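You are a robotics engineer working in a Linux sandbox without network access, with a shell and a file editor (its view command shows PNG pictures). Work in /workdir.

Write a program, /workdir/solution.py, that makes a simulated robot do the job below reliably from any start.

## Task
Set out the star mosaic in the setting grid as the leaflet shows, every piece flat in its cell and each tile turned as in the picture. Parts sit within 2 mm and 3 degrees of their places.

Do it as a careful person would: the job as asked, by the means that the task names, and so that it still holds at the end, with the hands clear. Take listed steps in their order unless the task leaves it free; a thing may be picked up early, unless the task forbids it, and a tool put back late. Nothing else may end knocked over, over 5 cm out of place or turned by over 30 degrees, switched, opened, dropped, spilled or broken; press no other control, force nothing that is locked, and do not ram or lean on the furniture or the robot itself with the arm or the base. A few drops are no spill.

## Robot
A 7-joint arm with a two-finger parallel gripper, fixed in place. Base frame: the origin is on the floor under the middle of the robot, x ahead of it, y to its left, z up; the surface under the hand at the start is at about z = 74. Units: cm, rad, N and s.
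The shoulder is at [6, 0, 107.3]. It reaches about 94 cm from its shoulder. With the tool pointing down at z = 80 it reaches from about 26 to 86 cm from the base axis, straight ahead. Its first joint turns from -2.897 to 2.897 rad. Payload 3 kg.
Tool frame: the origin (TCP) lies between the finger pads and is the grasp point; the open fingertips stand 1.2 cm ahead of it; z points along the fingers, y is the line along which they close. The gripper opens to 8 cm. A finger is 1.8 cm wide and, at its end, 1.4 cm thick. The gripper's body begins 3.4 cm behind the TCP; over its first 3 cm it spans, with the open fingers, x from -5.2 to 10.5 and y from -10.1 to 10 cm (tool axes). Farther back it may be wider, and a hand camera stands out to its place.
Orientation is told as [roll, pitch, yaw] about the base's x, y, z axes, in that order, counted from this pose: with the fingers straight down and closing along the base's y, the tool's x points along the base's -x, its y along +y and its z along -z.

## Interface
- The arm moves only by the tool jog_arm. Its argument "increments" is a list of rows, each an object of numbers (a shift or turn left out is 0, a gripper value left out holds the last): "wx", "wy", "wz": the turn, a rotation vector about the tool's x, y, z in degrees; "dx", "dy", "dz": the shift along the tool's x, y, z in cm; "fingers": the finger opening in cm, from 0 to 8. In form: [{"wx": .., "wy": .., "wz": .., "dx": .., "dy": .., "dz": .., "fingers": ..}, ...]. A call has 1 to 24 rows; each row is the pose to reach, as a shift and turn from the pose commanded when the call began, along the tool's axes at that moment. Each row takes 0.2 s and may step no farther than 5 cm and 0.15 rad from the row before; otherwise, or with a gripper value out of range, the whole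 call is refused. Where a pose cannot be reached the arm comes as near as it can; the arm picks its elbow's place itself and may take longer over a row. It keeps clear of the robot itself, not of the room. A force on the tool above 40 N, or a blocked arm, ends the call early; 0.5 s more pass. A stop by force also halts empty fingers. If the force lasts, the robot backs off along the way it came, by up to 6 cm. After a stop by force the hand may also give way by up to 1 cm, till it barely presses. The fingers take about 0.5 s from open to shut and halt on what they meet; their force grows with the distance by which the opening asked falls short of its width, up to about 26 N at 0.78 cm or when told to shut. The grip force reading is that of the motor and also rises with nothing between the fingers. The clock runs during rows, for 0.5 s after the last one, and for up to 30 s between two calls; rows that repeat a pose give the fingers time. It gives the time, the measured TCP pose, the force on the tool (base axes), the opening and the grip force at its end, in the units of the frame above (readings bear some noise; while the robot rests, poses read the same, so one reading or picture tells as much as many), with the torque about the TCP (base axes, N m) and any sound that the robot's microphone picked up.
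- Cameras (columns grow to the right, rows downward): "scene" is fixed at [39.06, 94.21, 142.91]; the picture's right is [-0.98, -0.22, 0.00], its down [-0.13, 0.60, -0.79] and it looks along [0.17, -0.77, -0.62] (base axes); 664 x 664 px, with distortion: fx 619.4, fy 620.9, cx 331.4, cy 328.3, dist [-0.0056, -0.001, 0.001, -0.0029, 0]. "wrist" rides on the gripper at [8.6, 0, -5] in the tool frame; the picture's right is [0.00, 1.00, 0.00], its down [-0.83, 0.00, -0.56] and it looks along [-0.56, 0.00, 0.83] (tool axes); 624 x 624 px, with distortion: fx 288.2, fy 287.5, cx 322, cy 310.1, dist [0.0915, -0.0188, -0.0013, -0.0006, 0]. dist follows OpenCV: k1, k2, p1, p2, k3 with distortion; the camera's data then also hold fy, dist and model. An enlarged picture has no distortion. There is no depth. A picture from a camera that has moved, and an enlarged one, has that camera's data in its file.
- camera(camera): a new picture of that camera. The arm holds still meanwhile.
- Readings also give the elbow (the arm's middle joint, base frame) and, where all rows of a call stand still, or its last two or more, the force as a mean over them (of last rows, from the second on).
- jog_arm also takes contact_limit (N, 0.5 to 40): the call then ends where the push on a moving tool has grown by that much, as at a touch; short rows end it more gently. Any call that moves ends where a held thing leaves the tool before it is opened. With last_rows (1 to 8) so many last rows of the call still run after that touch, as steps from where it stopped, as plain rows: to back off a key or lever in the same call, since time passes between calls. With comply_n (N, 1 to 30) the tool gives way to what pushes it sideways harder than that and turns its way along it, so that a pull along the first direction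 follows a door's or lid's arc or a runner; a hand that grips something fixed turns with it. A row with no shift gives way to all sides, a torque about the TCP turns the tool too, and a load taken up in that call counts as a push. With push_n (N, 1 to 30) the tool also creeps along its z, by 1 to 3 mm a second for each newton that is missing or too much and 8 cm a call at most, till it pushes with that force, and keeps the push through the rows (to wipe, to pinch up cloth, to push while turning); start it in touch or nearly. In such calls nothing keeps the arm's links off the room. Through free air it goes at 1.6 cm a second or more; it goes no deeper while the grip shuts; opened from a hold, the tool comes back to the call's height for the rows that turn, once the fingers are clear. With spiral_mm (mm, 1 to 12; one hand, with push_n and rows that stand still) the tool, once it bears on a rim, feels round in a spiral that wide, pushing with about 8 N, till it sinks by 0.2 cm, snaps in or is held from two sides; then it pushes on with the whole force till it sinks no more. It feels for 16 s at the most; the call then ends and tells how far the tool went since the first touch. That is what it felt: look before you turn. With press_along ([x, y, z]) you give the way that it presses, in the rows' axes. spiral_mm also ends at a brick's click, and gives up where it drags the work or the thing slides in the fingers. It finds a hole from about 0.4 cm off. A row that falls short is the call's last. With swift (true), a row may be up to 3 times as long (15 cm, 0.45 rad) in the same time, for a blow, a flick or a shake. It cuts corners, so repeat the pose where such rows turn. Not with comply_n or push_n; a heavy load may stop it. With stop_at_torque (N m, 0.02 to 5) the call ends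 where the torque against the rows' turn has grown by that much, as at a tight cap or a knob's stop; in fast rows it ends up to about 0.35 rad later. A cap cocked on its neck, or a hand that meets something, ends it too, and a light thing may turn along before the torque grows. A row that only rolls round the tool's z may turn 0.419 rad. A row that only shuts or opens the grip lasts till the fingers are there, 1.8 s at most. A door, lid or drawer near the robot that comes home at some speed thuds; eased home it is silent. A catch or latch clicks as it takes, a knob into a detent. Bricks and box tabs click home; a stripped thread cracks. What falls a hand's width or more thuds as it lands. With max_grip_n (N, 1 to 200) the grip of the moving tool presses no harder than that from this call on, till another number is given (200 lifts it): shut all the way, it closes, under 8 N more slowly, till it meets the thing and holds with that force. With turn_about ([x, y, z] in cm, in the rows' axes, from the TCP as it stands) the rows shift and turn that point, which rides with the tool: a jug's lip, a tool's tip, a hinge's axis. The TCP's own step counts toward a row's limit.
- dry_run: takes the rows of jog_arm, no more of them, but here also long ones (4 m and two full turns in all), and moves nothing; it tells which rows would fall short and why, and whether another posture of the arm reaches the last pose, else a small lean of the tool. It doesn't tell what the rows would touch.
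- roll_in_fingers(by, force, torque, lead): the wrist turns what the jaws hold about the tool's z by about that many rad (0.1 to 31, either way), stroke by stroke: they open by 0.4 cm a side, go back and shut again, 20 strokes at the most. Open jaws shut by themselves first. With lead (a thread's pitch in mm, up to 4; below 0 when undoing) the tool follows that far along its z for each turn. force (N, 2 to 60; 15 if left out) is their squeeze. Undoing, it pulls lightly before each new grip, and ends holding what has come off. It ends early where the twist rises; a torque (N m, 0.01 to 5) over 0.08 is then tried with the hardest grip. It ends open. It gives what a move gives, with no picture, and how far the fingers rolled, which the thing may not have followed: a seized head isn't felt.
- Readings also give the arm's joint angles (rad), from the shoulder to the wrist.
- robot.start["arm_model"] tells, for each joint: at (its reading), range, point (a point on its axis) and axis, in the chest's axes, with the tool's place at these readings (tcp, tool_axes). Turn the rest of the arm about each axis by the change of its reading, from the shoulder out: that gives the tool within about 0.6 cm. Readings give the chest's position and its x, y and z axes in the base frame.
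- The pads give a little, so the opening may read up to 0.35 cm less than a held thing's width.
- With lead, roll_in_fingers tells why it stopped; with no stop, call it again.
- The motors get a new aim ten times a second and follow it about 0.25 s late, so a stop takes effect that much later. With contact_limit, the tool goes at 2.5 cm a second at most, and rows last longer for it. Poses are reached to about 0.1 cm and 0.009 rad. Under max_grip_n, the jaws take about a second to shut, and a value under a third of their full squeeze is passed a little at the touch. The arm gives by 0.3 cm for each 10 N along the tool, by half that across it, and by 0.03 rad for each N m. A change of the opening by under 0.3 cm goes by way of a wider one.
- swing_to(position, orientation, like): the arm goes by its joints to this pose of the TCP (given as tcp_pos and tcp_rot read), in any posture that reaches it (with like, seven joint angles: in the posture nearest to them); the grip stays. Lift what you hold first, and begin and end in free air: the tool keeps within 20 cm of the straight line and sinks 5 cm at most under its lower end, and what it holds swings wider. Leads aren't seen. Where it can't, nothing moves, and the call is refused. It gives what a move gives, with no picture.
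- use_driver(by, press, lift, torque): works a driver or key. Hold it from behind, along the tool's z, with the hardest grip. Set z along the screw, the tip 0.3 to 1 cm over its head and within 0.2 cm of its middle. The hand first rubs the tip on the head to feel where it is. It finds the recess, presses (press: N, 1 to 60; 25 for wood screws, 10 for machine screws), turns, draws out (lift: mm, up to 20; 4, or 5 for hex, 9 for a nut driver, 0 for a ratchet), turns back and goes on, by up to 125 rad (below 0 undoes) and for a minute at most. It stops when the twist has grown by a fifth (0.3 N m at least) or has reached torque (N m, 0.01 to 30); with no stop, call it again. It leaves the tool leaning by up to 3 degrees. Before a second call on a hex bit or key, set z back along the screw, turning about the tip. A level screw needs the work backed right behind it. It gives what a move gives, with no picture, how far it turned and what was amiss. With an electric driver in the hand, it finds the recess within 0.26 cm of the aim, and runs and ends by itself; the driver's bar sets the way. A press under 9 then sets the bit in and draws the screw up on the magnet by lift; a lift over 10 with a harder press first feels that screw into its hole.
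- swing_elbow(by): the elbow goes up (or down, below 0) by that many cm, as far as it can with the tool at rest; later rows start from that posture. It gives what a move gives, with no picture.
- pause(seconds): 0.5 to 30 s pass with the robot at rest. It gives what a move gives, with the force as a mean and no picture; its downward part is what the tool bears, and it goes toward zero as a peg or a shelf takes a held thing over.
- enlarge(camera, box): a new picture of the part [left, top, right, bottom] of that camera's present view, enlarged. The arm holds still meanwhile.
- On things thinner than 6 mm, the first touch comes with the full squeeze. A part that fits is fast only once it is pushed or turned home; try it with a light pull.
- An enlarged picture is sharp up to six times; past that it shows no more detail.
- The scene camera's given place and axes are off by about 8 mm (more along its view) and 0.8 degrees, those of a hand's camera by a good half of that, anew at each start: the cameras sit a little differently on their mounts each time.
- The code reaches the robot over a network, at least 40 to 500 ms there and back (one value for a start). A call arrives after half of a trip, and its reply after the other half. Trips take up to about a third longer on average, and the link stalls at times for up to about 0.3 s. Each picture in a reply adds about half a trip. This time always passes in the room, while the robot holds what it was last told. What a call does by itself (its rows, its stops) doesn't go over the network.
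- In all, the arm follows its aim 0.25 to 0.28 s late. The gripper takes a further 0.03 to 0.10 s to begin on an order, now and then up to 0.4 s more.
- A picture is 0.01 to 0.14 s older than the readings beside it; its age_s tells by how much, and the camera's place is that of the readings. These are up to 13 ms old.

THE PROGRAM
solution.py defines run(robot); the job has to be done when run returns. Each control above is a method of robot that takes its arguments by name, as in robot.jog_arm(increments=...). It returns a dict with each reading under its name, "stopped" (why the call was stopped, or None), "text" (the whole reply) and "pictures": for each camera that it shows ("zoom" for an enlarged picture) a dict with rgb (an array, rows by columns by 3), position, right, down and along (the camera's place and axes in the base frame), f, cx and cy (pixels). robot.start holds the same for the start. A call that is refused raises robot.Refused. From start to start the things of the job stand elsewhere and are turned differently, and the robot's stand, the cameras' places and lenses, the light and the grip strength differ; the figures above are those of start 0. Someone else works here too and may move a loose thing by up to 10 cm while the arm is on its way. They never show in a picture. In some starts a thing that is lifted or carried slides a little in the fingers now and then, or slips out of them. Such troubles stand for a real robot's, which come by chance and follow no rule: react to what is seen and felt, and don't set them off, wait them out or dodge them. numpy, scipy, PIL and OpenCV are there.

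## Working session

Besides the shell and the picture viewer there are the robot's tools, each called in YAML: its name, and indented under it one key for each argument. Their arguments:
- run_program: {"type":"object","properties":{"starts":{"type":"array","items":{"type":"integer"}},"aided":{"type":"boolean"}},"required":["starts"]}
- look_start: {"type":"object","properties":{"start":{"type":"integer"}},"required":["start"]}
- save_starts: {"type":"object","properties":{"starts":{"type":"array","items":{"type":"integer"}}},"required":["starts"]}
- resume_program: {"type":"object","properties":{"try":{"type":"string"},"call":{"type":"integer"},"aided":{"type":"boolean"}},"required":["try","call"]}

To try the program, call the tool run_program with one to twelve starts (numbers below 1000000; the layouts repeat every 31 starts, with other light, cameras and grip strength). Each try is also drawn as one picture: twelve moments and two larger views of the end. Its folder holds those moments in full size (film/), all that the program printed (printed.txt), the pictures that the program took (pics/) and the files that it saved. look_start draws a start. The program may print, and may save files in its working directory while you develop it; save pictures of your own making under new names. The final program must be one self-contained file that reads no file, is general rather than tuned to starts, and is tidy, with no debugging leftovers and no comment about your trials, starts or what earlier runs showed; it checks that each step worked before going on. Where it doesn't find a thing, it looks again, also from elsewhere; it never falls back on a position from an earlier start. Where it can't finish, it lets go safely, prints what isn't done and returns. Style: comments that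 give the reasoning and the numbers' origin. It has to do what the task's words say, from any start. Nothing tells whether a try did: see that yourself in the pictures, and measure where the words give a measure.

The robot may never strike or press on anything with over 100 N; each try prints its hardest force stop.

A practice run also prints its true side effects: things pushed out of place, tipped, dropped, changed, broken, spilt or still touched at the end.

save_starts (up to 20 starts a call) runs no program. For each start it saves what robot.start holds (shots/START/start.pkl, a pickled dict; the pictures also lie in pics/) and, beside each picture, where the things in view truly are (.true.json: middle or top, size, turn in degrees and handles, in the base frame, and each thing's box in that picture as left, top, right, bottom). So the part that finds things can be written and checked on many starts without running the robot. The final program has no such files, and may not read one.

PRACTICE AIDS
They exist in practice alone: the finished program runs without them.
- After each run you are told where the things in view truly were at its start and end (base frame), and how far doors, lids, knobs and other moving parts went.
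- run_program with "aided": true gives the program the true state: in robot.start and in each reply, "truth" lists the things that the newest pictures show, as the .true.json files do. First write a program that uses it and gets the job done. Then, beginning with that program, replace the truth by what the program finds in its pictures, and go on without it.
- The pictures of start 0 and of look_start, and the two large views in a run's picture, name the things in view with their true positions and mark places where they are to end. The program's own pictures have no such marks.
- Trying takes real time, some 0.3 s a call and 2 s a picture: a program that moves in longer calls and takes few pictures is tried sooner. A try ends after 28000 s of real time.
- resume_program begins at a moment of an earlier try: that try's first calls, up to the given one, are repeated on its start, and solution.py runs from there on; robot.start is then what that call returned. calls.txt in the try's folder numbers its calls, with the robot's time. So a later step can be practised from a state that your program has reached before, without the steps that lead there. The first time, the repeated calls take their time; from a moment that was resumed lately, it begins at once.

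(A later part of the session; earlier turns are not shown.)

View /workdir/tmp/a.png

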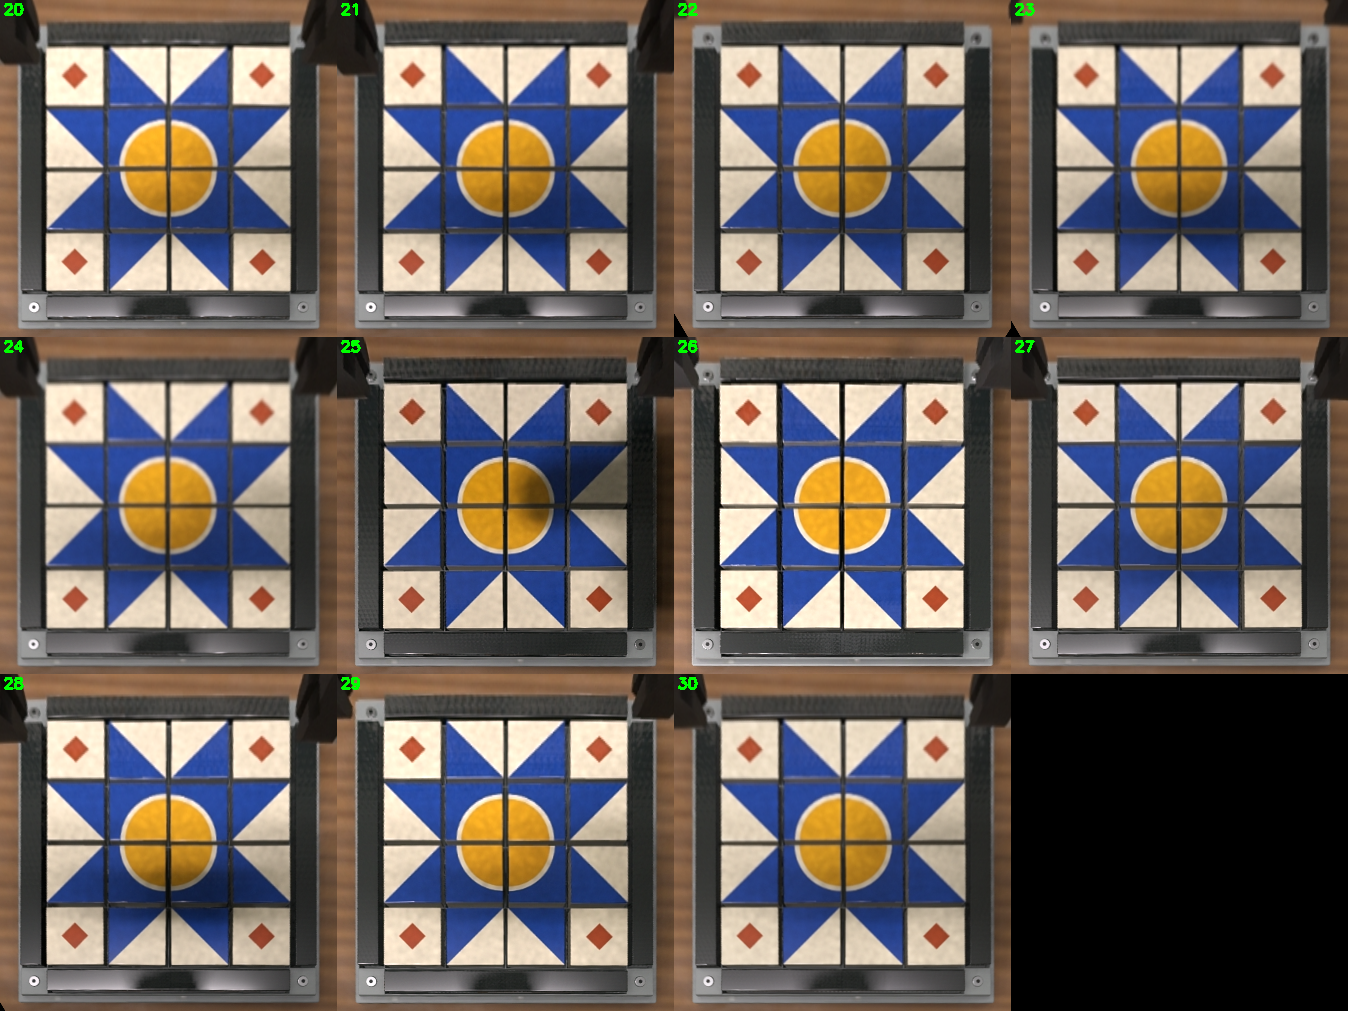

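run_program:
  starts: [186,187,188,189,190,191,192,193,194,195,196,197]

```text
start 186: the program ran to its end; ended at 959 s after 505 calls; force stops 0; side effects: none; picture: runs/033_start186/film.png
truly, at the start (base frame, cm): sun mosaic tile middle [55.5, 39.5, 74.5], turned -4.0 degrees; point mosaic tile middle [48.1, -5.6, 74.5], turned 64.0 degrees; point mosaic tile middle [62.7, 30.3, 74.5], turned 89.0 degrees; diamond mosaic tile middle [81.4, 38.1, 74.5], turned -97.0 degrees; border strip middle [73.4, 53.8, 74.5], turned 3.0 degrees; sun mosaic tile middle [64.3, -8.8, 74.5], turned 15.0 degrees; point mosaic tile middle [64.7, 37.8, 74.5], turned 92.0 degrees; point mosaic tile middle [56.4, -7.9, 74.5], turned -175.0 degrees; diamond mosaic tile middle [45.8, 20.0, 74.5], turned 25.0 degrees; border strip middle [71.5, 44.2, 74.5], turned 5.0 degrees; sun mosaic tile middle [79.9, 28.6, 74.5], turned 96.0 degrees; point mosaic tile middle [82.7, -11.0, 74.5], turned 162.0 degrees; point mosaic tile middle [60.9, -17.0, 74.5], turned 73.0 degrees; diamond mosaic tile middle [74.8, -11.2, 74.5], turned -93.0 degrees; border strip middle [67.4, -25.1, 74.5], turned 0.0 degrees; sun mosaic tile middle [85.0, -19.1, 74.5], turned 90.0 degrees
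truly, at the end (base frame, cm): sun mosaic tile middle [70.8, 12.7, 75.3], turned 0.0 degrees; point mosaic tile middle [70.8, 17.8, 75.3], turned 90.0 degrees; point mosaic tile middle [60.4, 7.4, 75.3], turned 90.0 degrees; diamond mosaic tile middle [76.0, 2.2, 75.3], turned -90.0 degrees; border strip middle [68.2, -1.5, 75.3], turned 0.0 degrees; sun mosaic tile middle [65.6, 12.7, 75.3], turned 90.0 degrees; point mosaic tile middle [65.6, 2.2, 75.3], turned -90.0 degrees; point mosaic tile middle [70.8, 2.2, 75.3], turned 180.0 degrees; diamond mosaic tile middle [60.4, 17.8, 75.3], turned 0.0 degrees; border strip middle [68.2, 21.5, 75.3], turned 0.0 degrees; sun mosaic tile middle [65.6, 7.5, 75.3], turned 180.0 degrees; point mosaic tile middle [60.4, 12.6, 75.3], turned -179.0 degrees; point mosaic tile middle [76.0, 7.4, 75.3], turned 0.0 degrees; diamond mosaic tile middle [60.4, 2.2, 75.3], turned -90.0 degrees; border strip middle [56.7, 10.0, 75.3], turned 90.0 degrees; sun mosaic tile middle [70.8, 7.4, 75.3], turned -90.0 degrees
step 2, sun 4: the piece is not felt where it was seen
The mosaic is set out.

start 187: the program ran to its end; ended at 1140 s after 508 calls; force stops 0; side effects: none; picture: runs/033_start187/film.png
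truly, at the start (base frame, cm): sun mosaic tile middle [48.9, 39.6, 74.5], turned 16.0 degrees; point mosaic tile middle [50.5, -18.0, 74.5], turned 105.0 degrees; point mosaic tile middle [63.2, 31.4, 74.5], turned 99.0 degrees; diamond mosaic tile middle [84.7, 38.4, 74.5], turned -103.0 degrees; border strip middle [64.6, 52.1, 74.5], turned -11.0 degrees; sun mosaic tile middle [65.7, -8.6, 74.5], turned 14.0 degrees; point mosaic tile middle [62.2, 39.1, 74.5], turned 105.0 degrees; point mosaic tile middle [44.8, -0.2, 74.5], turned -179.0 degrees; diamond mosaic tile middle [55.7, 28.5, 74.5], turned 5.0 degrees; border strip middle [75.4, 45.4, 74.5], turned 4.0 degrees; sun mosaic tile middle [79.9, 28.3, 74.5], turned 86.0 degrees; point mosaic tile middle [82.5, -10.7, 74.5], turned 177.0 degrees; point mosaic tile middle [66.3, -18.6, 74.5], turned 83.0 degrees; diamond mosaic tile middle [73.1, -7.6, 74.5], turned -94.0 degrees; border strip middle [71.7, -24.5, 74.5], turned 2.0 degrees; sun mosaic tile middle [90.4, -16.6, 74.5], turned 68.0 degrees
truly, at the end (base frame, cm): sun mosaic tile middle [65.6, 12.6, 75.3], turned 90.0 degrees; point mosaic tile middle [60.4, 12.6, 75.3], turned 180.0 degrees; point mosaic tile middle [60.4, 7.4, 75.3], turned 90.0 degrees; diamond mosaic tile middle [76.0, 2.2, 75.3], turned -90.0 degrees; border strip middle [68.2, 21.5, 75.3], turned 0.0 degrees; sun mosaic tile middle [70.8, 12.6, 75.3], turned 0.0 degrees; point mosaic tile middle [70.8, 17.8, 75.3], turned 90.0 degrees; point mosaic tile middle [76.0, 12.7, 75.3], turned -90.0 degrees; diamond mosaic tile middle [60.4, 17.8, 75.3], turned 0.0 degrees; border strip middle [56.7, 10.1, 75.3], turned -90.0 degrees; sun mosaic tile middle [65.6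, 7.4, 75.3], turned -180.0 degrees; point mosaic tile middle [65.6, 2.2, 75.3], turned -90.0 degrees; point mosaic tile middle [70.8, 2.2, 75.3], turned 180.0 degrees; diamond mosaic tile middle [60.4, 2.2, 75.3], turned -90.0 degrees; border strip middle [79.7, 10.0, 75.3], turned 90.0 degrees; sun mosaic tile middle [70.8, 7.4, 75.3], turned -89.0 degrees
step 5, diamond 4: stopped in row 10: the held thing left the tool; the commanded pose is now the measured one
The mosaic is set out.

start 188: the program ran to its end; ended at 921 s after 510 calls; force stops 0; side effects: none; picture: runs/033_start188/film.png
truly, at the start (base frame, cm): sun mosaic tile middle [48.5, 30.5, 74.5], turned -6.0 degrees; point mosaic tile middle [46.9, -11.8, 74.5], turned 82.0 degrees; point mosaic tile middle [64.7, 30.2, 74.5], turned 94.0 degrees; diamond mosaic tile middle [81.9, 37.7, 74.5], turned -89.0 degrees; border strip middle [66.0, 51.8, 74.5], turned -3.0 degrees; sun mosaic tile middle [62.7, -8.2, 74.5], turned 1.0 degrees; point mosaic tile middle [57.0, 41.1, 74.5], turned 101.0 degrees; point mosaic tile middle [55.0, -8.6, 74.5], turned 171.0 degrees; diamond mosaic tile middle [46.3, 18.3, 74.5], turned 32.0 degrees; border strip middle [72.8, 45.6, 74.5], turned 6.0 degrees; sun mosaic tile middle [80.9, 28.9, 74.5], turned 90.0 degrees; point mosaic tile middle [85.2, -7.7, 74.5], turned -177.0 degrees; point mosaic tile middle [54.8, -20.1, 74.5], turned 88.0 degrees; diamond mosaic tile middle [74.8, -9.4, 74.5], turned -103.0 degrees; border strip middle [57.0, -26.4, 74.5], turned -7.0 degrees; sun mosaic tile middle [81.8, -18.7, 74.5], turned 122.0 degrees
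truly, at the end (base frame, cm): sun mosaic tile middle [70.8, 12.6, 75.3], turned 0.0 degrees; point mosaic tile middle [70.8, 2.2, 75.3], turned -180.0 degrees; point mosaic tile middle [65.6, 17.8, 75.3], turned 0.0 degrees; diamond mosaic tile middle [76.0, 2.2, 75.3], turned -90.0 degrees; border strip middle [56.7, 10.0, 75.3], turned -90.0 degrees; sun mosaic tile middle [65.6, 12.6, 75.3], turned 90.0 degrees; point mosaic tile middle [70.8, 17.8, 75.3], turned 90.0 degrees; point mosaic tile middle [60.4, 7.4, 75.3], turned 90.0 degrees; diamond mosaic tile middle [60.4, 2.2, 75.3], turned 0.0 degrees; border strip middle [68.2, -1.5, 75.3], turned 0.0 degrees; sun mosaic tile middle [70.8, 7.4, 75.3], turned -90.0 degrees; point mosaic tile middle [65.6, 2.2, 75.3], turned -90.0 degrees; point mosaic tile middle [76.0, 7.4, 75.3], turned 0.0 degrees; diamond mosaic tile middle [76.0, 17.8, 75.3], turned -90.0 degrees; border strip middle [68.2, 21.5, 75.3], turned 0.0 degrees; sun mosaic tile middle [65.6, 7.4, 75.3], turned -180.0 degrees
step 5, diamond 3: stopped in row 14: the held thing left the tool; the commanded pose is now the measured one
step 5, diamond 3: the piece is not seen at its cell
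step 5, diamond 3: stopped in row 5: the held thing left the tool; the commanded pose is now the measured one
The mosaic is set out.

start 189: the program ran to its end; ended at 1051 s after 530 calls; force stops 0; side effects: none; picture: runs/033_start189/film.png
truly, at the start (base frame, cm): sun mosaic tile middle [52.0, 39.6, 74.5], turned -12.0 degrees; point mosaic tile middle [49.0, -14.7, 74.5], turned 64.0 degrees; point mosaic tile middle [65.8, 28.6, 74.5], turned 88.0 degrees; diamond mosaic tile middle [85.3, 36.9, 74.5], turned -115.0 degrees; border strip middle [58.6, 52.7, 74.5], turned 6.0 degrees; sun mosaic tile middle [66.3, -11.5, 74.5], turned -6.0 degrees; point mosaic tile middle [62.9, 37.5, 74.5], turned 84.0 degrees; point mosaic tile middle [57.1, -13.4, 74.5], turned 178.0 degrees; diamond mosaic tile middle [47.3, 16.8, 74.5], turned -8.0 degrees; border strip middle [69.8, 44.2, 74.5], turned 2.0 degrees; sun mosaic tile middle [81.0, 28.6, 74.5], turned 86.0 degrees; point mosaic tile middle [80.4, -10.1, 74.5], turned -170.0 degrees; point mosaic tile middle [65.0, -18.5, 74.5], turned 89.0 degrees; diamond mosaic tile middle [73.2, -9.7, 74.5], turned -91.0 degrees; border strip middle [68.0, -24.4, 74.5], turned 0.0 degrees; sun mosaic tile middle [86.8, -19.7, 74.5], turned 108.0 degrees
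truly, at the end (base frame, cm): sun mosaic tile middle [70.8, 12.6, 75.3], turned 0.0 degrees; point mosaic tile middle [70.8, 17.8, 75.3], turned 90.0 degrees; point mosaic tile middle [76.0, 12.6, 75.3], turned -90.0 degrees; diamond mosaic tile middle [76.0, 2.2, 75.3], turned -180.0 degrees; border strip middle [68.2, -1.5, 75.3], turned 0.0 degrees; sun mosaic tile middle [65.6, 12.6, 75.3], turned 90.0 degrees; point mosaic tile middle [60.4, 7.4, 75.3], turned 90.0 degrees; point mosaic tile middle [70.8, 2.2, 75.3], turned -180.0 degrees; diamond mosaic tile middle [60.4, 2.2, 75.3], turned 0.0 degrees; border strip middle [68.1, 21.5, 75.3], turned 0.0 degrees; sun mosaic tile middle [65.6, 7.5, 75.3], turned -180.0 degrees; point mosaic tile middle [65.6, 2.2, 75.3], turned -90.0 degrees; point mosaic tile middle [75.9, 7.4, 75.3], turned 0.0 degrees; diamond mosaic tile middle [76.0, 17.8, 75.3], turned -90.0 degrees; border strip middle [79.7, 10.0, 75.3], turned 90.0 degrees; sun mosaic tile middle [70.8, 7.4, 75.3], turned -90.0 degrees
step 6, strip 4: no loose strip is known
step 6, strip 4: no loose strip is known
The mosaic is set out.

start 190: the program ran to its end; ended at 1150 s after 518 calls; force stops 0; side effects: none; picture: runs/033_start190/film.png
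truly, at the start (base frame, cm): sun mosaic tile middle [46.1, 36.3, 74.5], turned 28.0 degrees; point mosaic tile middle [51.7, -20.5, 74.5], turned 95.0 degrees; point mosaic tile middle [64.3, 31.2, 74.5], turned 112.0 degrees; diamond mosaic tile middle [84.8, 37.7, 74.5], turned -82.0 degrees; border strip middle [74.4, 51.1, 74.5], turned -3.0 degrees; sun mosaic tile middle [63.9, -10.9, 74.5], turned -13.0 degrees; point mosaic tile middle [62.0, 39.3, 74.5], turned 85.0 degrees; point mosaic tile middle [46.8, 1.5, 74.5], turned 164.0 degrees; diamond mosaic tile middle [48.7, 20.8, 74.5], turned 0.0 degrees; border strip middle [66.8, 45.7, 74.5], turned -7.0 degrees; sun mosaic tile middle [81.5, 28.1, 74.5], turned 86.0 degrees; point mosaic tile middle [80.1, -11.6, 74.5], turned 171.0 degrees; point mosaic tile middle [63.8, -18.7, 74.5], turned 90.0 degrees; diamond mosaic tile middle [72.6, -8.6, 74.5], turned -100.0 degrees; border strip middle [61.1, -27.5, 74.5], turned -3.0 degrees; sun mosaic tile middle [87.5, -15.8, 74.5], turned 98.0 degrees
truly, at the end (base frame, cm): sun mosaic tile middle [65.6, 12.6, 75.3], turned 90.0 degrees; point mosaic tile middle [60.4, 12.6, 75.3], turned 180.0 degrees; point mosaic tile middle [70.8, 2.2, 75.3], turned -180.0 degrees; diamond mosaic tile middle [76.0, 2.2, 75.3], turned -90.0 degrees; border strip middle [68.2, -1.5, 75.3], turned 0.0 degrees; sun mosaic tile middle [70.8, 12.6, 75.3], turned 0.0 degrees; point mosaic tile middle [70.8, 17.8, 75.3], turned 90.0 degrees; point mosaic tile middle [60.4, 7.5, 75.3], turned 91.0 degrees; diamond mosaic tile middle [60.4, 17.8, 75.3], turned 0.0 degrees; border strip middle [68.2, 21.5, 75.3], turned 0.0 degrees; sun mosaic tile middle [70.8, 7.4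, 75.3], turned -90.0 degrees; point mosaic tile middle [65.6, 2.2, 75.3], turned -90.0 degrees; point mosaic tile middle [76.0, 7.4, 75.3], turned 0.0 degrees; diamond mosaic tile middle [76.0, 17.8, 75.3], turned -90.0 degrees; border strip middle [79.6, 10.0, 75.3], turned 90.0 degrees; sun mosaic tile middle [65.5, 7.4, 75.3], turned -180.0 degrees
The mosaic is set out.

start 191: the program ran to its end; ended at 1011 s after 517 calls; force stops 0; side effects: none; picture: runs/033_start191/film.png
truly, at the start (base frame, cm): sun mosaic tile middle [43.2, 24.7, 74.5], turned -38.0 degrees; point mosaic tile middle [53.3, -18.2, 74.5], turned 64.0 degrees; point mosaic tile middle [65.3, 27.7, 74.5], turned 89.0 degrees; diamond mosaic tile middle [81.6, 38.8, 74.5], turned -104.0 degrees; border strip middle [74.6, 55.3, 74.5], turned 5.0 degrees; sun mosaic tile middle [63.6, -10.9, 74.5], turned 11.0 degrees; point mosaic tile middle [65.5, 36.1, 74.5], turned 79.0 degrees; point mosaic tile middle [43.1, 2.3, 74.5], turned 148.0 degrees; diamond mosaic tile middle [51.6, 28.1, 74.5], turned -12.0 degrees; border strip middle [76.3, 47.3, 74.5], turned 8.0 degrees; sun mosaic tile middle [83.6, 29.6, 74.5], turned 84.0 degrees; point mosaic tile middle [84.1, -8.8, 74.5], turned 180.0 degrees; point mosaic tile middle [61.7, -19.1, 74.5], turned 97.0 degrees; diamond mosaic tile middle [74.8, -10.2, 74.5], turned -66.0 degrees; border strip middle [63.9, -26.2, 74.5], turned 10.0 degrees; sun mosaic tile middle [83.5, -19.0, 74.5], turned 97.0 degrees
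truly, at the end (base frame, cm): sun mosaic tile middle [70.8, 12.6, 75.3], turned 0.0 degrees; point mosaic tile middle [76.0, 7.5, 75.3], turned 0.0 degrees; point mosaic tile middle [60.4, 7.5, 75.3], turned 90.0 degrees; diamond mosaic tile middle [76.0, 2.2, 75.3], turned -90.0 degrees; border strip middle [68.2, -1.5, 75.3], turned 0.0 degrees; sun mosaic tile middle [65.6, 12.7, 75.3], turned 90.0 degrees; point mosaic tile middle [65.6, 17.8, 75.3], turned 0.0 degrees; point mosaic tile middle [70.8, 2.2, 75.3], turned -180.0 degrees; diamond mosaic tile middle [60.4, 17.8, 75.3], turned 0.0 degrees; border strip middle [56.7, 10.0, 75.3], turned -90.0 degrees; sun mosaic tile middle [70.8, 7.5, 75.3], turned -90.0 degrees; point mosaic tile middle [65.5, 2.2, 75.3], turned -90.0 degrees; point mosaic tile middle [70.8, 17.8, 75.3], turned 90.0 degrees; diamond mosaic tile middle [76.0, 17.8, 75.3], turned 0.0 degrees; border strip middle [79.7, 10.1, 75.3], turned 90.0 degrees; sun mosaic tile middle [65.6, 7.5, 75.3], turned 180.0 degrees
step 2, sun 2: stopped in row 3: the held thing left the tool; the commanded pose is now the measured one
step 3, point 2: stopped in row 5: the held thing left the tool; the commanded pose is now the measured one
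The mosaic is set out.

start 192: the program ran to its end; ended at 1004 s after 518 calls; force stops 0; side effects: none; picture: runs/033_start192/film.png
truly, at the start (base frame, cm): sun mosaic tile middle [47.5, 39.0, 74.5], turned -5.0 degrees; point mosaic tile middle [46.8, -11.8, 74.5], turned 112.0 degrees; point mosaic tile middle [65.0, 31.9, 74.5], turned 95.0 degrees; diamond mosaic tile middle [84.5, 39.7, 74.5], turned -62.0 degrees; border strip middle [68.1, 51.8, 74.5], turned -8.0 degrees; sun mosaic tile middle [64.8, -10.5, 74.5], turned -11.0 degrees; point mosaic tile middle [66.5, 38.7, 74.5], turned 98.0 degrees; point mosaic tile middle [47.7, -4.0, 74.5], turned -172.0 degrees; diamond mosaic tile middle [52.2, 30.0, 74.5], turned -30.0 degrees; border strip middle [68.0, 45.9, 74.5], turned 5.0 degrees; sun mosaic tile middle [80.0, 30.8, 74.5], turned 94.0 degrees; point mosaic tile middle [81.2, -8.7, 74.5], turned -172.0 degrees; point mosaic tile middle [58.6, -18.0, 74.5], turned 68.0 degrees; diamond mosaic tile middle [73.7, -11.5, 74.5], turned -102.0 degrees; border strip middle [69.9, -24.7, 74.5], turned 1.0 degrees; sun mosaic tile middle [87.7, -15.6, 74.5], turned 94.0 degrees
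truly, at the end (base frame, cm): sun mosaic tile middle [65.6, 12.6, 75.3], turned 90.0 degrees; point mosaic tile middle [70.8, 2.2, 75.3], turned -180.0 degrees; point mosaic tile middle [60.4, 7.4, 75.3], turned 90.0 degrees; diamond mosaic tile middle [76.0, 2.2, 75.3], turned -90.0 degrees; border strip middle [68.2, -1.5, 75.3], turned 0.0 degrees; sun mosaic tile middle [70.8, 12.6, 75.3], turned 0.0 degrees; point mosaic tile middle [70.8, 17.8, 75.3], turned 90.0 degrees; point mosaic tile middle [76.0, 12.6, 75.3], turned -90.0 degrees; diamond mosaic tile middle [60.4, 2.2, 75.3], turned -90.0 degrees; border strip middle [68.2, 21.5, 75.3], turned 0.0 degrees; sun mosaic tile middle [70.8, 7.4, 75.3], turned -90.0 degrees; point mosaic tile middle [60.4, 12.6, 75.3], turned -180.0 degrees; point mosaic tile middle [65.6, 17.8, 75.3], turned 0.0 degrees; diamond mosaic tile middle [76.0, 17.8, 75.3], turned -90.0 degrees; border strip middle [79.7, 10.0, 75.3], turned 90.0 degrees; sun mosaic tile middle [65.6, 7.4, 75.3], turned -180.0 degrees
step 6, strip 1: stopped in row 11: the held thing left the tool; the commanded pose is now the measured one
The mosaic is set out.

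start 193: the program ran to its end; ended at 1065 s after 515 calls; force stops 0; side effects: none; picture: runs/033_start193/film.png
truly, at the start (base frame, cm): sun mosaic tile middle [57.0, 37.2, 74.5], turned 14.0 degrees; point mosaic tile middle [46.0, -7.2, 74.5], turned 79.0 degrees; point mosaic tile middle [64.9, 29.6, 74.5], turned 70.0 degrees; diamond mosaic tile middle [81.1, 41.6, 74.5], turned -61.0 degrees; border strip middle [63.2, 55.5, 74.5], turned -32.0 degrees; sun mosaic tile middle [66.2, -10.1, 74.5], turned 3.0 degrees; point mosaic tile middle [66.7, 36.8, 74.5], turned 94.0 degrees; point mosaic tile middle [58.9, -11.3, 74.5], turned 177.0 degrees; diamond mosaic tile middle [54.0, 29.1, 74.5], turned 10.0 degrees; border strip middle [65.6, 45.2, 74.5], turned 5.0 degrees; sun mosaic tile middle [82.4, 28.5, 74.5], turned 95.0 degrees; point mosaic tile middle [82.6, -7.9, 74.5], turned -178.0 degrees; point mosaic tile middle [64.7, -18.4, 74.5], turned 92.0 degrees; diamond mosaic tile middle [73.4, -8.5, 74.5], turned -99.0 degrees; border strip middle [64.6, -25.1, 74.5], turned 9.0 degrees; sun mosaic tile middle [90.1, -18.1, 74.5], turned 61.0 degrees
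truly, at the end (base frame, cm): sun mosaic tile middle [70.8, 12.6, 75.3], turned 0.0 degrees; point mosaic tile middle [76.0, 7.4, 75.3], turned 0.0 degrees; point mosaic tile middle [60.4, 7.4, 75.3], turned 90.0 degrees; diamond mosaic tile middle [76.0, 2.2, 75.3], turned -90.0 degrees; border strip middle [68.2, -1.5, 75.3], turned 0.0 degrees; sun mosaic tile middle [65.6, 12.6, 75.3], turned 90.0 degrees; point mosaic tile middle [65.6, 17.8, 75.3], turned 0.0 degrees; point mosaic tile middle [70.8, 2.2, 75.3], turned 180.0 degrees; diamond mosaic tile middle [60.4, 17.8, 75.3], turned 0.0 degrees; border strip middle [79.7, 10.0, 75.3], turned -90.0 degrees; sun mosaic tile middle [70.8, 7.4, 75.3], turned -90.0 degrees; point mosaic tile middle [65.6, 2.2, 75.3], turned -90.0 degrees; point mosaic tile middle [70.8, 17.8, 75.3], turned 90.0 degrees; diamond mosaic tile middle [76.0, 17.8, 75.3], turned -91.0 degrees; border strip middle [68.2, 21.5, 75.3], turned 0.0 degrees; sun mosaic tile middle [65.6, 7.4, 75.3], turned 180.0 degrees
step 6, strip 3: the fingers did not close on the piece's width
The mosaic is set out.

start 194: the program ran to its end; ended at 952 s after 508 calls; force stops 1, the hardest at 40 N; side effects: none; picture: runs/033_start194/film.png
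truly, at the start (base frame, cm): sun mosaic tile middle [49.4, 29.4, 74.5], turned 6.0 degrees; point mosaic tile middle [53.6, -17.7, 74.5], turned 76.0 degrees; point mosaic tile middle [66.0, 29.7, 74.5], turned 90.0 degrees; diamond mosaic tile middle [83.8, 39.9, 74.5], turned -103.0 degrees; border strip middle [75.3, 53.3, 74.5], turned 6.0 degrees; sun mosaic tile middle [65.1, -10.8, 74.5], turned 37.0 degrees; point mosaic tile middle [66.0, 37.9, 74.5], turned 109.0 degrees; point mosaic tile middle [55.0, -8.8, 74.5], turned 180.0 degrees; diamond mosaic tile middle [46.6, 19.9, 74.5], turned 14.0 degrees; border strip middle [71.4, 47.7, 74.5], turned 5.0 degrees; sun mosaic tile middle [81.6, 28.7, 74.5], turned 85.0 degrees; point mosaic tile middle [80.5, -11.8, 74.5], turned -177.0 degrees; point mosaic tile middle [61.6, -21.3, 74.5], turned 94.0 degrees; diamond mosaic tile middle [73.3, -8.2, 74.5], turned -86.0 degrees; border strip middle [76.4, -26.0, 74.5], turned -9.0 degrees; sun mosaic tile middle [91.9, -14.9, 74.5], turned 127.0 degrees
truly, at the end (base frame, cm): sun mosaic tile middle [70.8, 12.6, 75.3], turned 0.0 degrees; point mosaic tile middle [70.8, 2.3, 75.3], turned 180.0 degrees; point mosaic tile middle [60.4, 7.4, 75.3], turned 90.0 degrees; diamond mosaic tile middle [76.0, 2.2, 75.3], turned -90.0 degrees; border strip middle [68.2, -1.5, 75.3], turned 0.0 degrees; sun mosaic tile middle [65.6, 12.7, 75.3], turned 90.0 degrees; point mosaic tile middle [70.8, 17.8, 75.3], turned 90.0 degrees; point mosaic tile middle [76.0, 12.6, 75.3], turned -90.0 degrees; diamond mosaic tile middle [60.4, 17.8, 75.3], turned 0.0 degrees; border strip middle [56.7, 10.0, 75.3], turned -90.0 degrees; sun mosaic tile middle [70.8,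 7.4, 75.3], turned -90.0 degrees; point mosaic tile middle [60.4, 12.7, 75.3], turned 180.0 degrees; point mosaic tile middle [65.6, 2.2, 75.3], turned -90.0 degrees; diamond mosaic tile middle [76.0, 17.8, 75.3], turned -90.0 degrees; border strip middle [79.7, 10.0, 75.3], turned 90.0 degrees; sun mosaic tile middle [65.6, 7.5, 75.3], turned -180.0 degrees
step 4, point 1: stopped in row 1: the force on the tool passed its limit at 40 N (the readings are from after the stop); the commanded pose is now the measured one
The mosaic is set out.

start 195: the program ran to its end; ended at 1019 s after 494 calls; force stops 0; side effects: none; picture: runs/033_start195/film.png
truly, at the start (base frame, cm): sun mosaic tile middle [54.3, -13.5, 74.5], turned -57.0 degrees; point mosaic tile middle [27.2, -39.2, 74.5], turned 70.0 degrees; point mosaic tile middle [67.7, -24.9, 74.5], turned 54.0 degrees; diamond mosaic tile middle [88.2, -27.3, 74.5], turned -121.0 degrees; border strip middle [92.5, -17.6, 74.5], turned -42.0 degrees; sun mosaic tile middle [38.0, -52.5, 74.5], turned -33.0 degrees; point mosaic tile middle [66.2, -11.1, 74.5], turned 27.0 degrees; point mosaic tile middle [30.4, -48.1, 74.5], turned 125.0 degrees; diamond mosaic tile middle [45.6, -21.4, 74.5], turned -50.0 degrees; border strip middle [77.4, -14.0, 74.5], turned -43.0 degrees; sun mosaic tile middle [80.5, -35.6, 74.5], turned 69.0 degrees; point mosaic tile middle [50.6, -65.3, 74.5], turned 113.0 degrees; point mosaic tile middle [33.9, -58.8, 74.5], turned 54.0 degrees; diamond mosaic tile middle [43.6, -58.2, 74.5], turned -121.0 degrees; border strip middle [28.2, -63.3, 74.5], turned -44.0 degrees; sun mosaic tile middle [44.7, -74.8, 74.5], turned 41.0 degrees
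truly, at the end (base frame, cm): sun mosaic tile middle [59.0, -41.2, 75.3], turned -45.0 degrees; point mosaic tile middle [51.6, -48.5, 75.3], turned 135.0 degrees; point mosaic tile middle [62.7, -44.9, 75.3], turned -135.0 degrees; diamond mosaic tile middle [55.3, -52.2, 75.3], turned -135.0 degrees; border strip middle [47.1, -49.3, 75.3], turned -45.0 degrees; sun mosaic tile middle [55.3, -37.5, 75.3], turned 45.0 degrees; point mosaic tile middle [62.7, -37.5, 75.3], turned 45.0 degrees; point mosaic tile middle [48.0, -37.5, 75.3], turned 45.0 degrees; diamond mosaic tile middle [44.3, -41.2, 75.3], turned -45.0 degrees; border strip middle [63.5, -33.0, 75.3], turned -45.0 degrees; sun mosaic tile middle [51.6, -41.2, 75.3], turned 135.0 degrees; point mosaic tile middle [48.0, -44.9, 75.3], turned -136.0 degrees; point mosaic tile middle [59.0, -33.8, 75.3], turned -45.0 degrees; diamond mosaic tile middle [66.3, -41.2, 75.3], turned -135.0 degrees; border strip middle [63.5, -49.3, 75.3], turned 45.0 degrees; sun mosaic tile middle [55.3, -44.9, 75.3], turned -135.0 degrees
The mosaic is set out.

start 196: the program ran to its end; ended at 1033 s after 520 calls; force stops 0; side effects: none; picture: runs/033_start196/film.png
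truly, at the start (base frame, cm): sun mosaic tile middle [45.3, 30.4, 74.5], turned -2.0 degrees; point mosaic tile middle [49.8, -19.2, 74.5], turned 62.0 degrees; point mosaic tile middle [64.1, 29.2, 74.5], turned 99.0 degrees; diamond mosaic tile middle [79.7, 38.8, 74.5], turned -92.0 degrees; border strip middle [69.5, 55.3, 74.5], turned 14.0 degrees; sun mosaic tile middle [64.1, -8.6, 74.5], turned -24.0 degrees; point mosaic tile middle [57.5, 37.8, 74.5], turned 70.0 degrees; point mosaic tile middle [46.1, 0.8, 74.5], turned -164.0 degrees; diamond mosaic tile middle [45.7, 21.0, 74.5], turned 22.0 degrees; border strip middle [57.5, 46.5, 74.5], turned 5.0 degrees; sun mosaic tile middle [81.9, 30.8, 74.5], turned 88.0 degrees; point mosaic tile middle [81.5, -10.5, 74.5], turned -161.0 degrees; point mosaic tile middle [58.1, -19.9, 74.5], turned 81.0 degrees; diamond mosaic tile middle [72.0, -11.5, 74.5], turned -85.0 degrees; border strip middle [61.1, -27.5, 74.5], turned 2.0 degrees; sun mosaic tile middle [83.3, -19.9, 74.5], turned 62.0 degrees
truly, at the end (base frame, cm): sun mosaic tile middle [70.8, 12.6, 75.3], turned 0.0 degrees; point mosaic tile middle [70.8, 17.8, 75.3], turned 90.0 degrees; point mosaic tile middle [65.6, 17.8, 75.3], turned 0.0 degrees; diamond mosaic tile middle [76.0, 2.2, 75.3], turned -90.0 degrees; border strip middle [68.2, -1.5, 75.3], turned 0.0 degrees; sun mosaic tile middle [65.6, 12.6, 75.3], turned 90.0 degrees; point mosaic tile middle [60.4, 7.4, 75.3], turned 90.0 degrees; point mosaic tile middle [70.8, 2.2, 75.3], turned -180.0 degrees; diamond mosaic tile middle [60.4, 17.8, 75.3], turned 0.0 degrees; border strip middle [68.2, 21.5, 75.3], turned 0.0 degrees; sun mosaic tile middle [70.8, 7.4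, 75.3], turned -90.0 degrees; point mosaic tile middle [76.0, 12.6, 75.3], turned -90.0 degrees; point mosaic tile middle [65.6, 2.2, 75.3], turned -90.0 degrees; diamond mosaic tile middle [76.0, 17.8, 75.3], turned -90.0 degrees; border strip middle [79.7, 10.0, 75.3], turned 90.0 degrees; sun mosaic tile middle [65.6, 7.4, 75.3], turned -180.0 degrees
step 5, diamond 1: a finger met something beside the piece
The mosaic is set out.

start 197: the program ran to its end; ended at 918 s after 501 calls; force stops 0; side effects: none; picture: runs/033_start197/film.png
truly, at the start (base frame, cm): sun mosaic tile middle [49.0, 29.2, 74.5], turned -9.0 degrees; point mosaic tile middle [55.4, -20.7, 74.5], turned 54.0 degrees; point mosaic tile middle [65.2, 29.8, 74.5], turned 84.0 degrees; diamond mosaic tile middle [81.5, 37.9, 74.5], turned -95.0 degrees; border strip middle [62.1, 54.2, 74.5], turned -20.0 degrees; sun mosaic tile middle [66.2, -10.1, 74.5], turned -12.0 degrees; point mosaic tile middle [56.9, 39.6, 74.5], turned 86.0 degrees; point mosaic tile middle [54.1, -8.7, 74.5], turned 173.0 degrees; diamond mosaic tile middle [49.0, 20.8, 74.5], turned -37.0 degrees; border strip middle [74.4, 43.8, 74.5], turned 2.0 degrees; sun mosaic tile middle [80.2, 30.0, 74.5], turned 92.0 degrees; point mosaic tile middle [81.1, -10.8, 74.5], turned -173.0 degrees; point mosaic tile middle [63.6, -17.0, 74.5], turned 92.0 degrees; diamond mosaic tile middle [73.5, -10.0, 74.5], turned -89.0 degrees; border strip middle [74.7, -24.5, 74.5], turned 5.0 degrees; sun mosaic tile middle [90.9, -17.1, 74.5], turned 66.0 degrees
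truly, at the end (base frame, cm): sun mosaic tile middle [70.8, 12.6, 75.3], turned 0.0 degrees; point mosaic tile middle [76.0, 7.4, 75.3], turned 0.0 degrees; point mosaic tile middle [65.6, 17.8, 75.3], turned 0.0 degrees; diamond mosaic tile middle [76.0, 2.2, 75.3], turned -90.0 degrees; border strip middle [68.2, 21.5, 75.3], turned 0.0 degrees; sun mosaic tile middle [65.6, 12.6, 75.3], turned 90.0 degrees; point mosaic tile middle [70.8, 17.8, 75.3], turned 90.0 degrees; point mosaic tile middle [60.4, 7.4, 75.3], turned 90.0 degrees; diamond mosaic tile middle [60.4, 2.3, 75.3], turned -90.0 degrees; border strip middle [68.2, -1.5, 75.3], turned 0.0 degrees; sun mosaic tile middle [70.8, 7.5, 75.3], turned -90.0 degrees; point mosaic tile middle [65.6, 2.2, 75.3], turned -91.0 degrees; point mosaic tile middle [70.8, 2.2, 75.3], turned -180.0 degrees; diamond mosaic tile middle [76.0, 17.9, 75.3], turned -90.0 degrees; border strip middle [79.7, 10.0, 75.3], turned 90.0 degrees; sun mosaic tile middle [65.6, 7.4, 75.3], turned -180.0 degrees
step 2, sun 4: the fingers did not close on the piece's width
The mosaic is set out.
```

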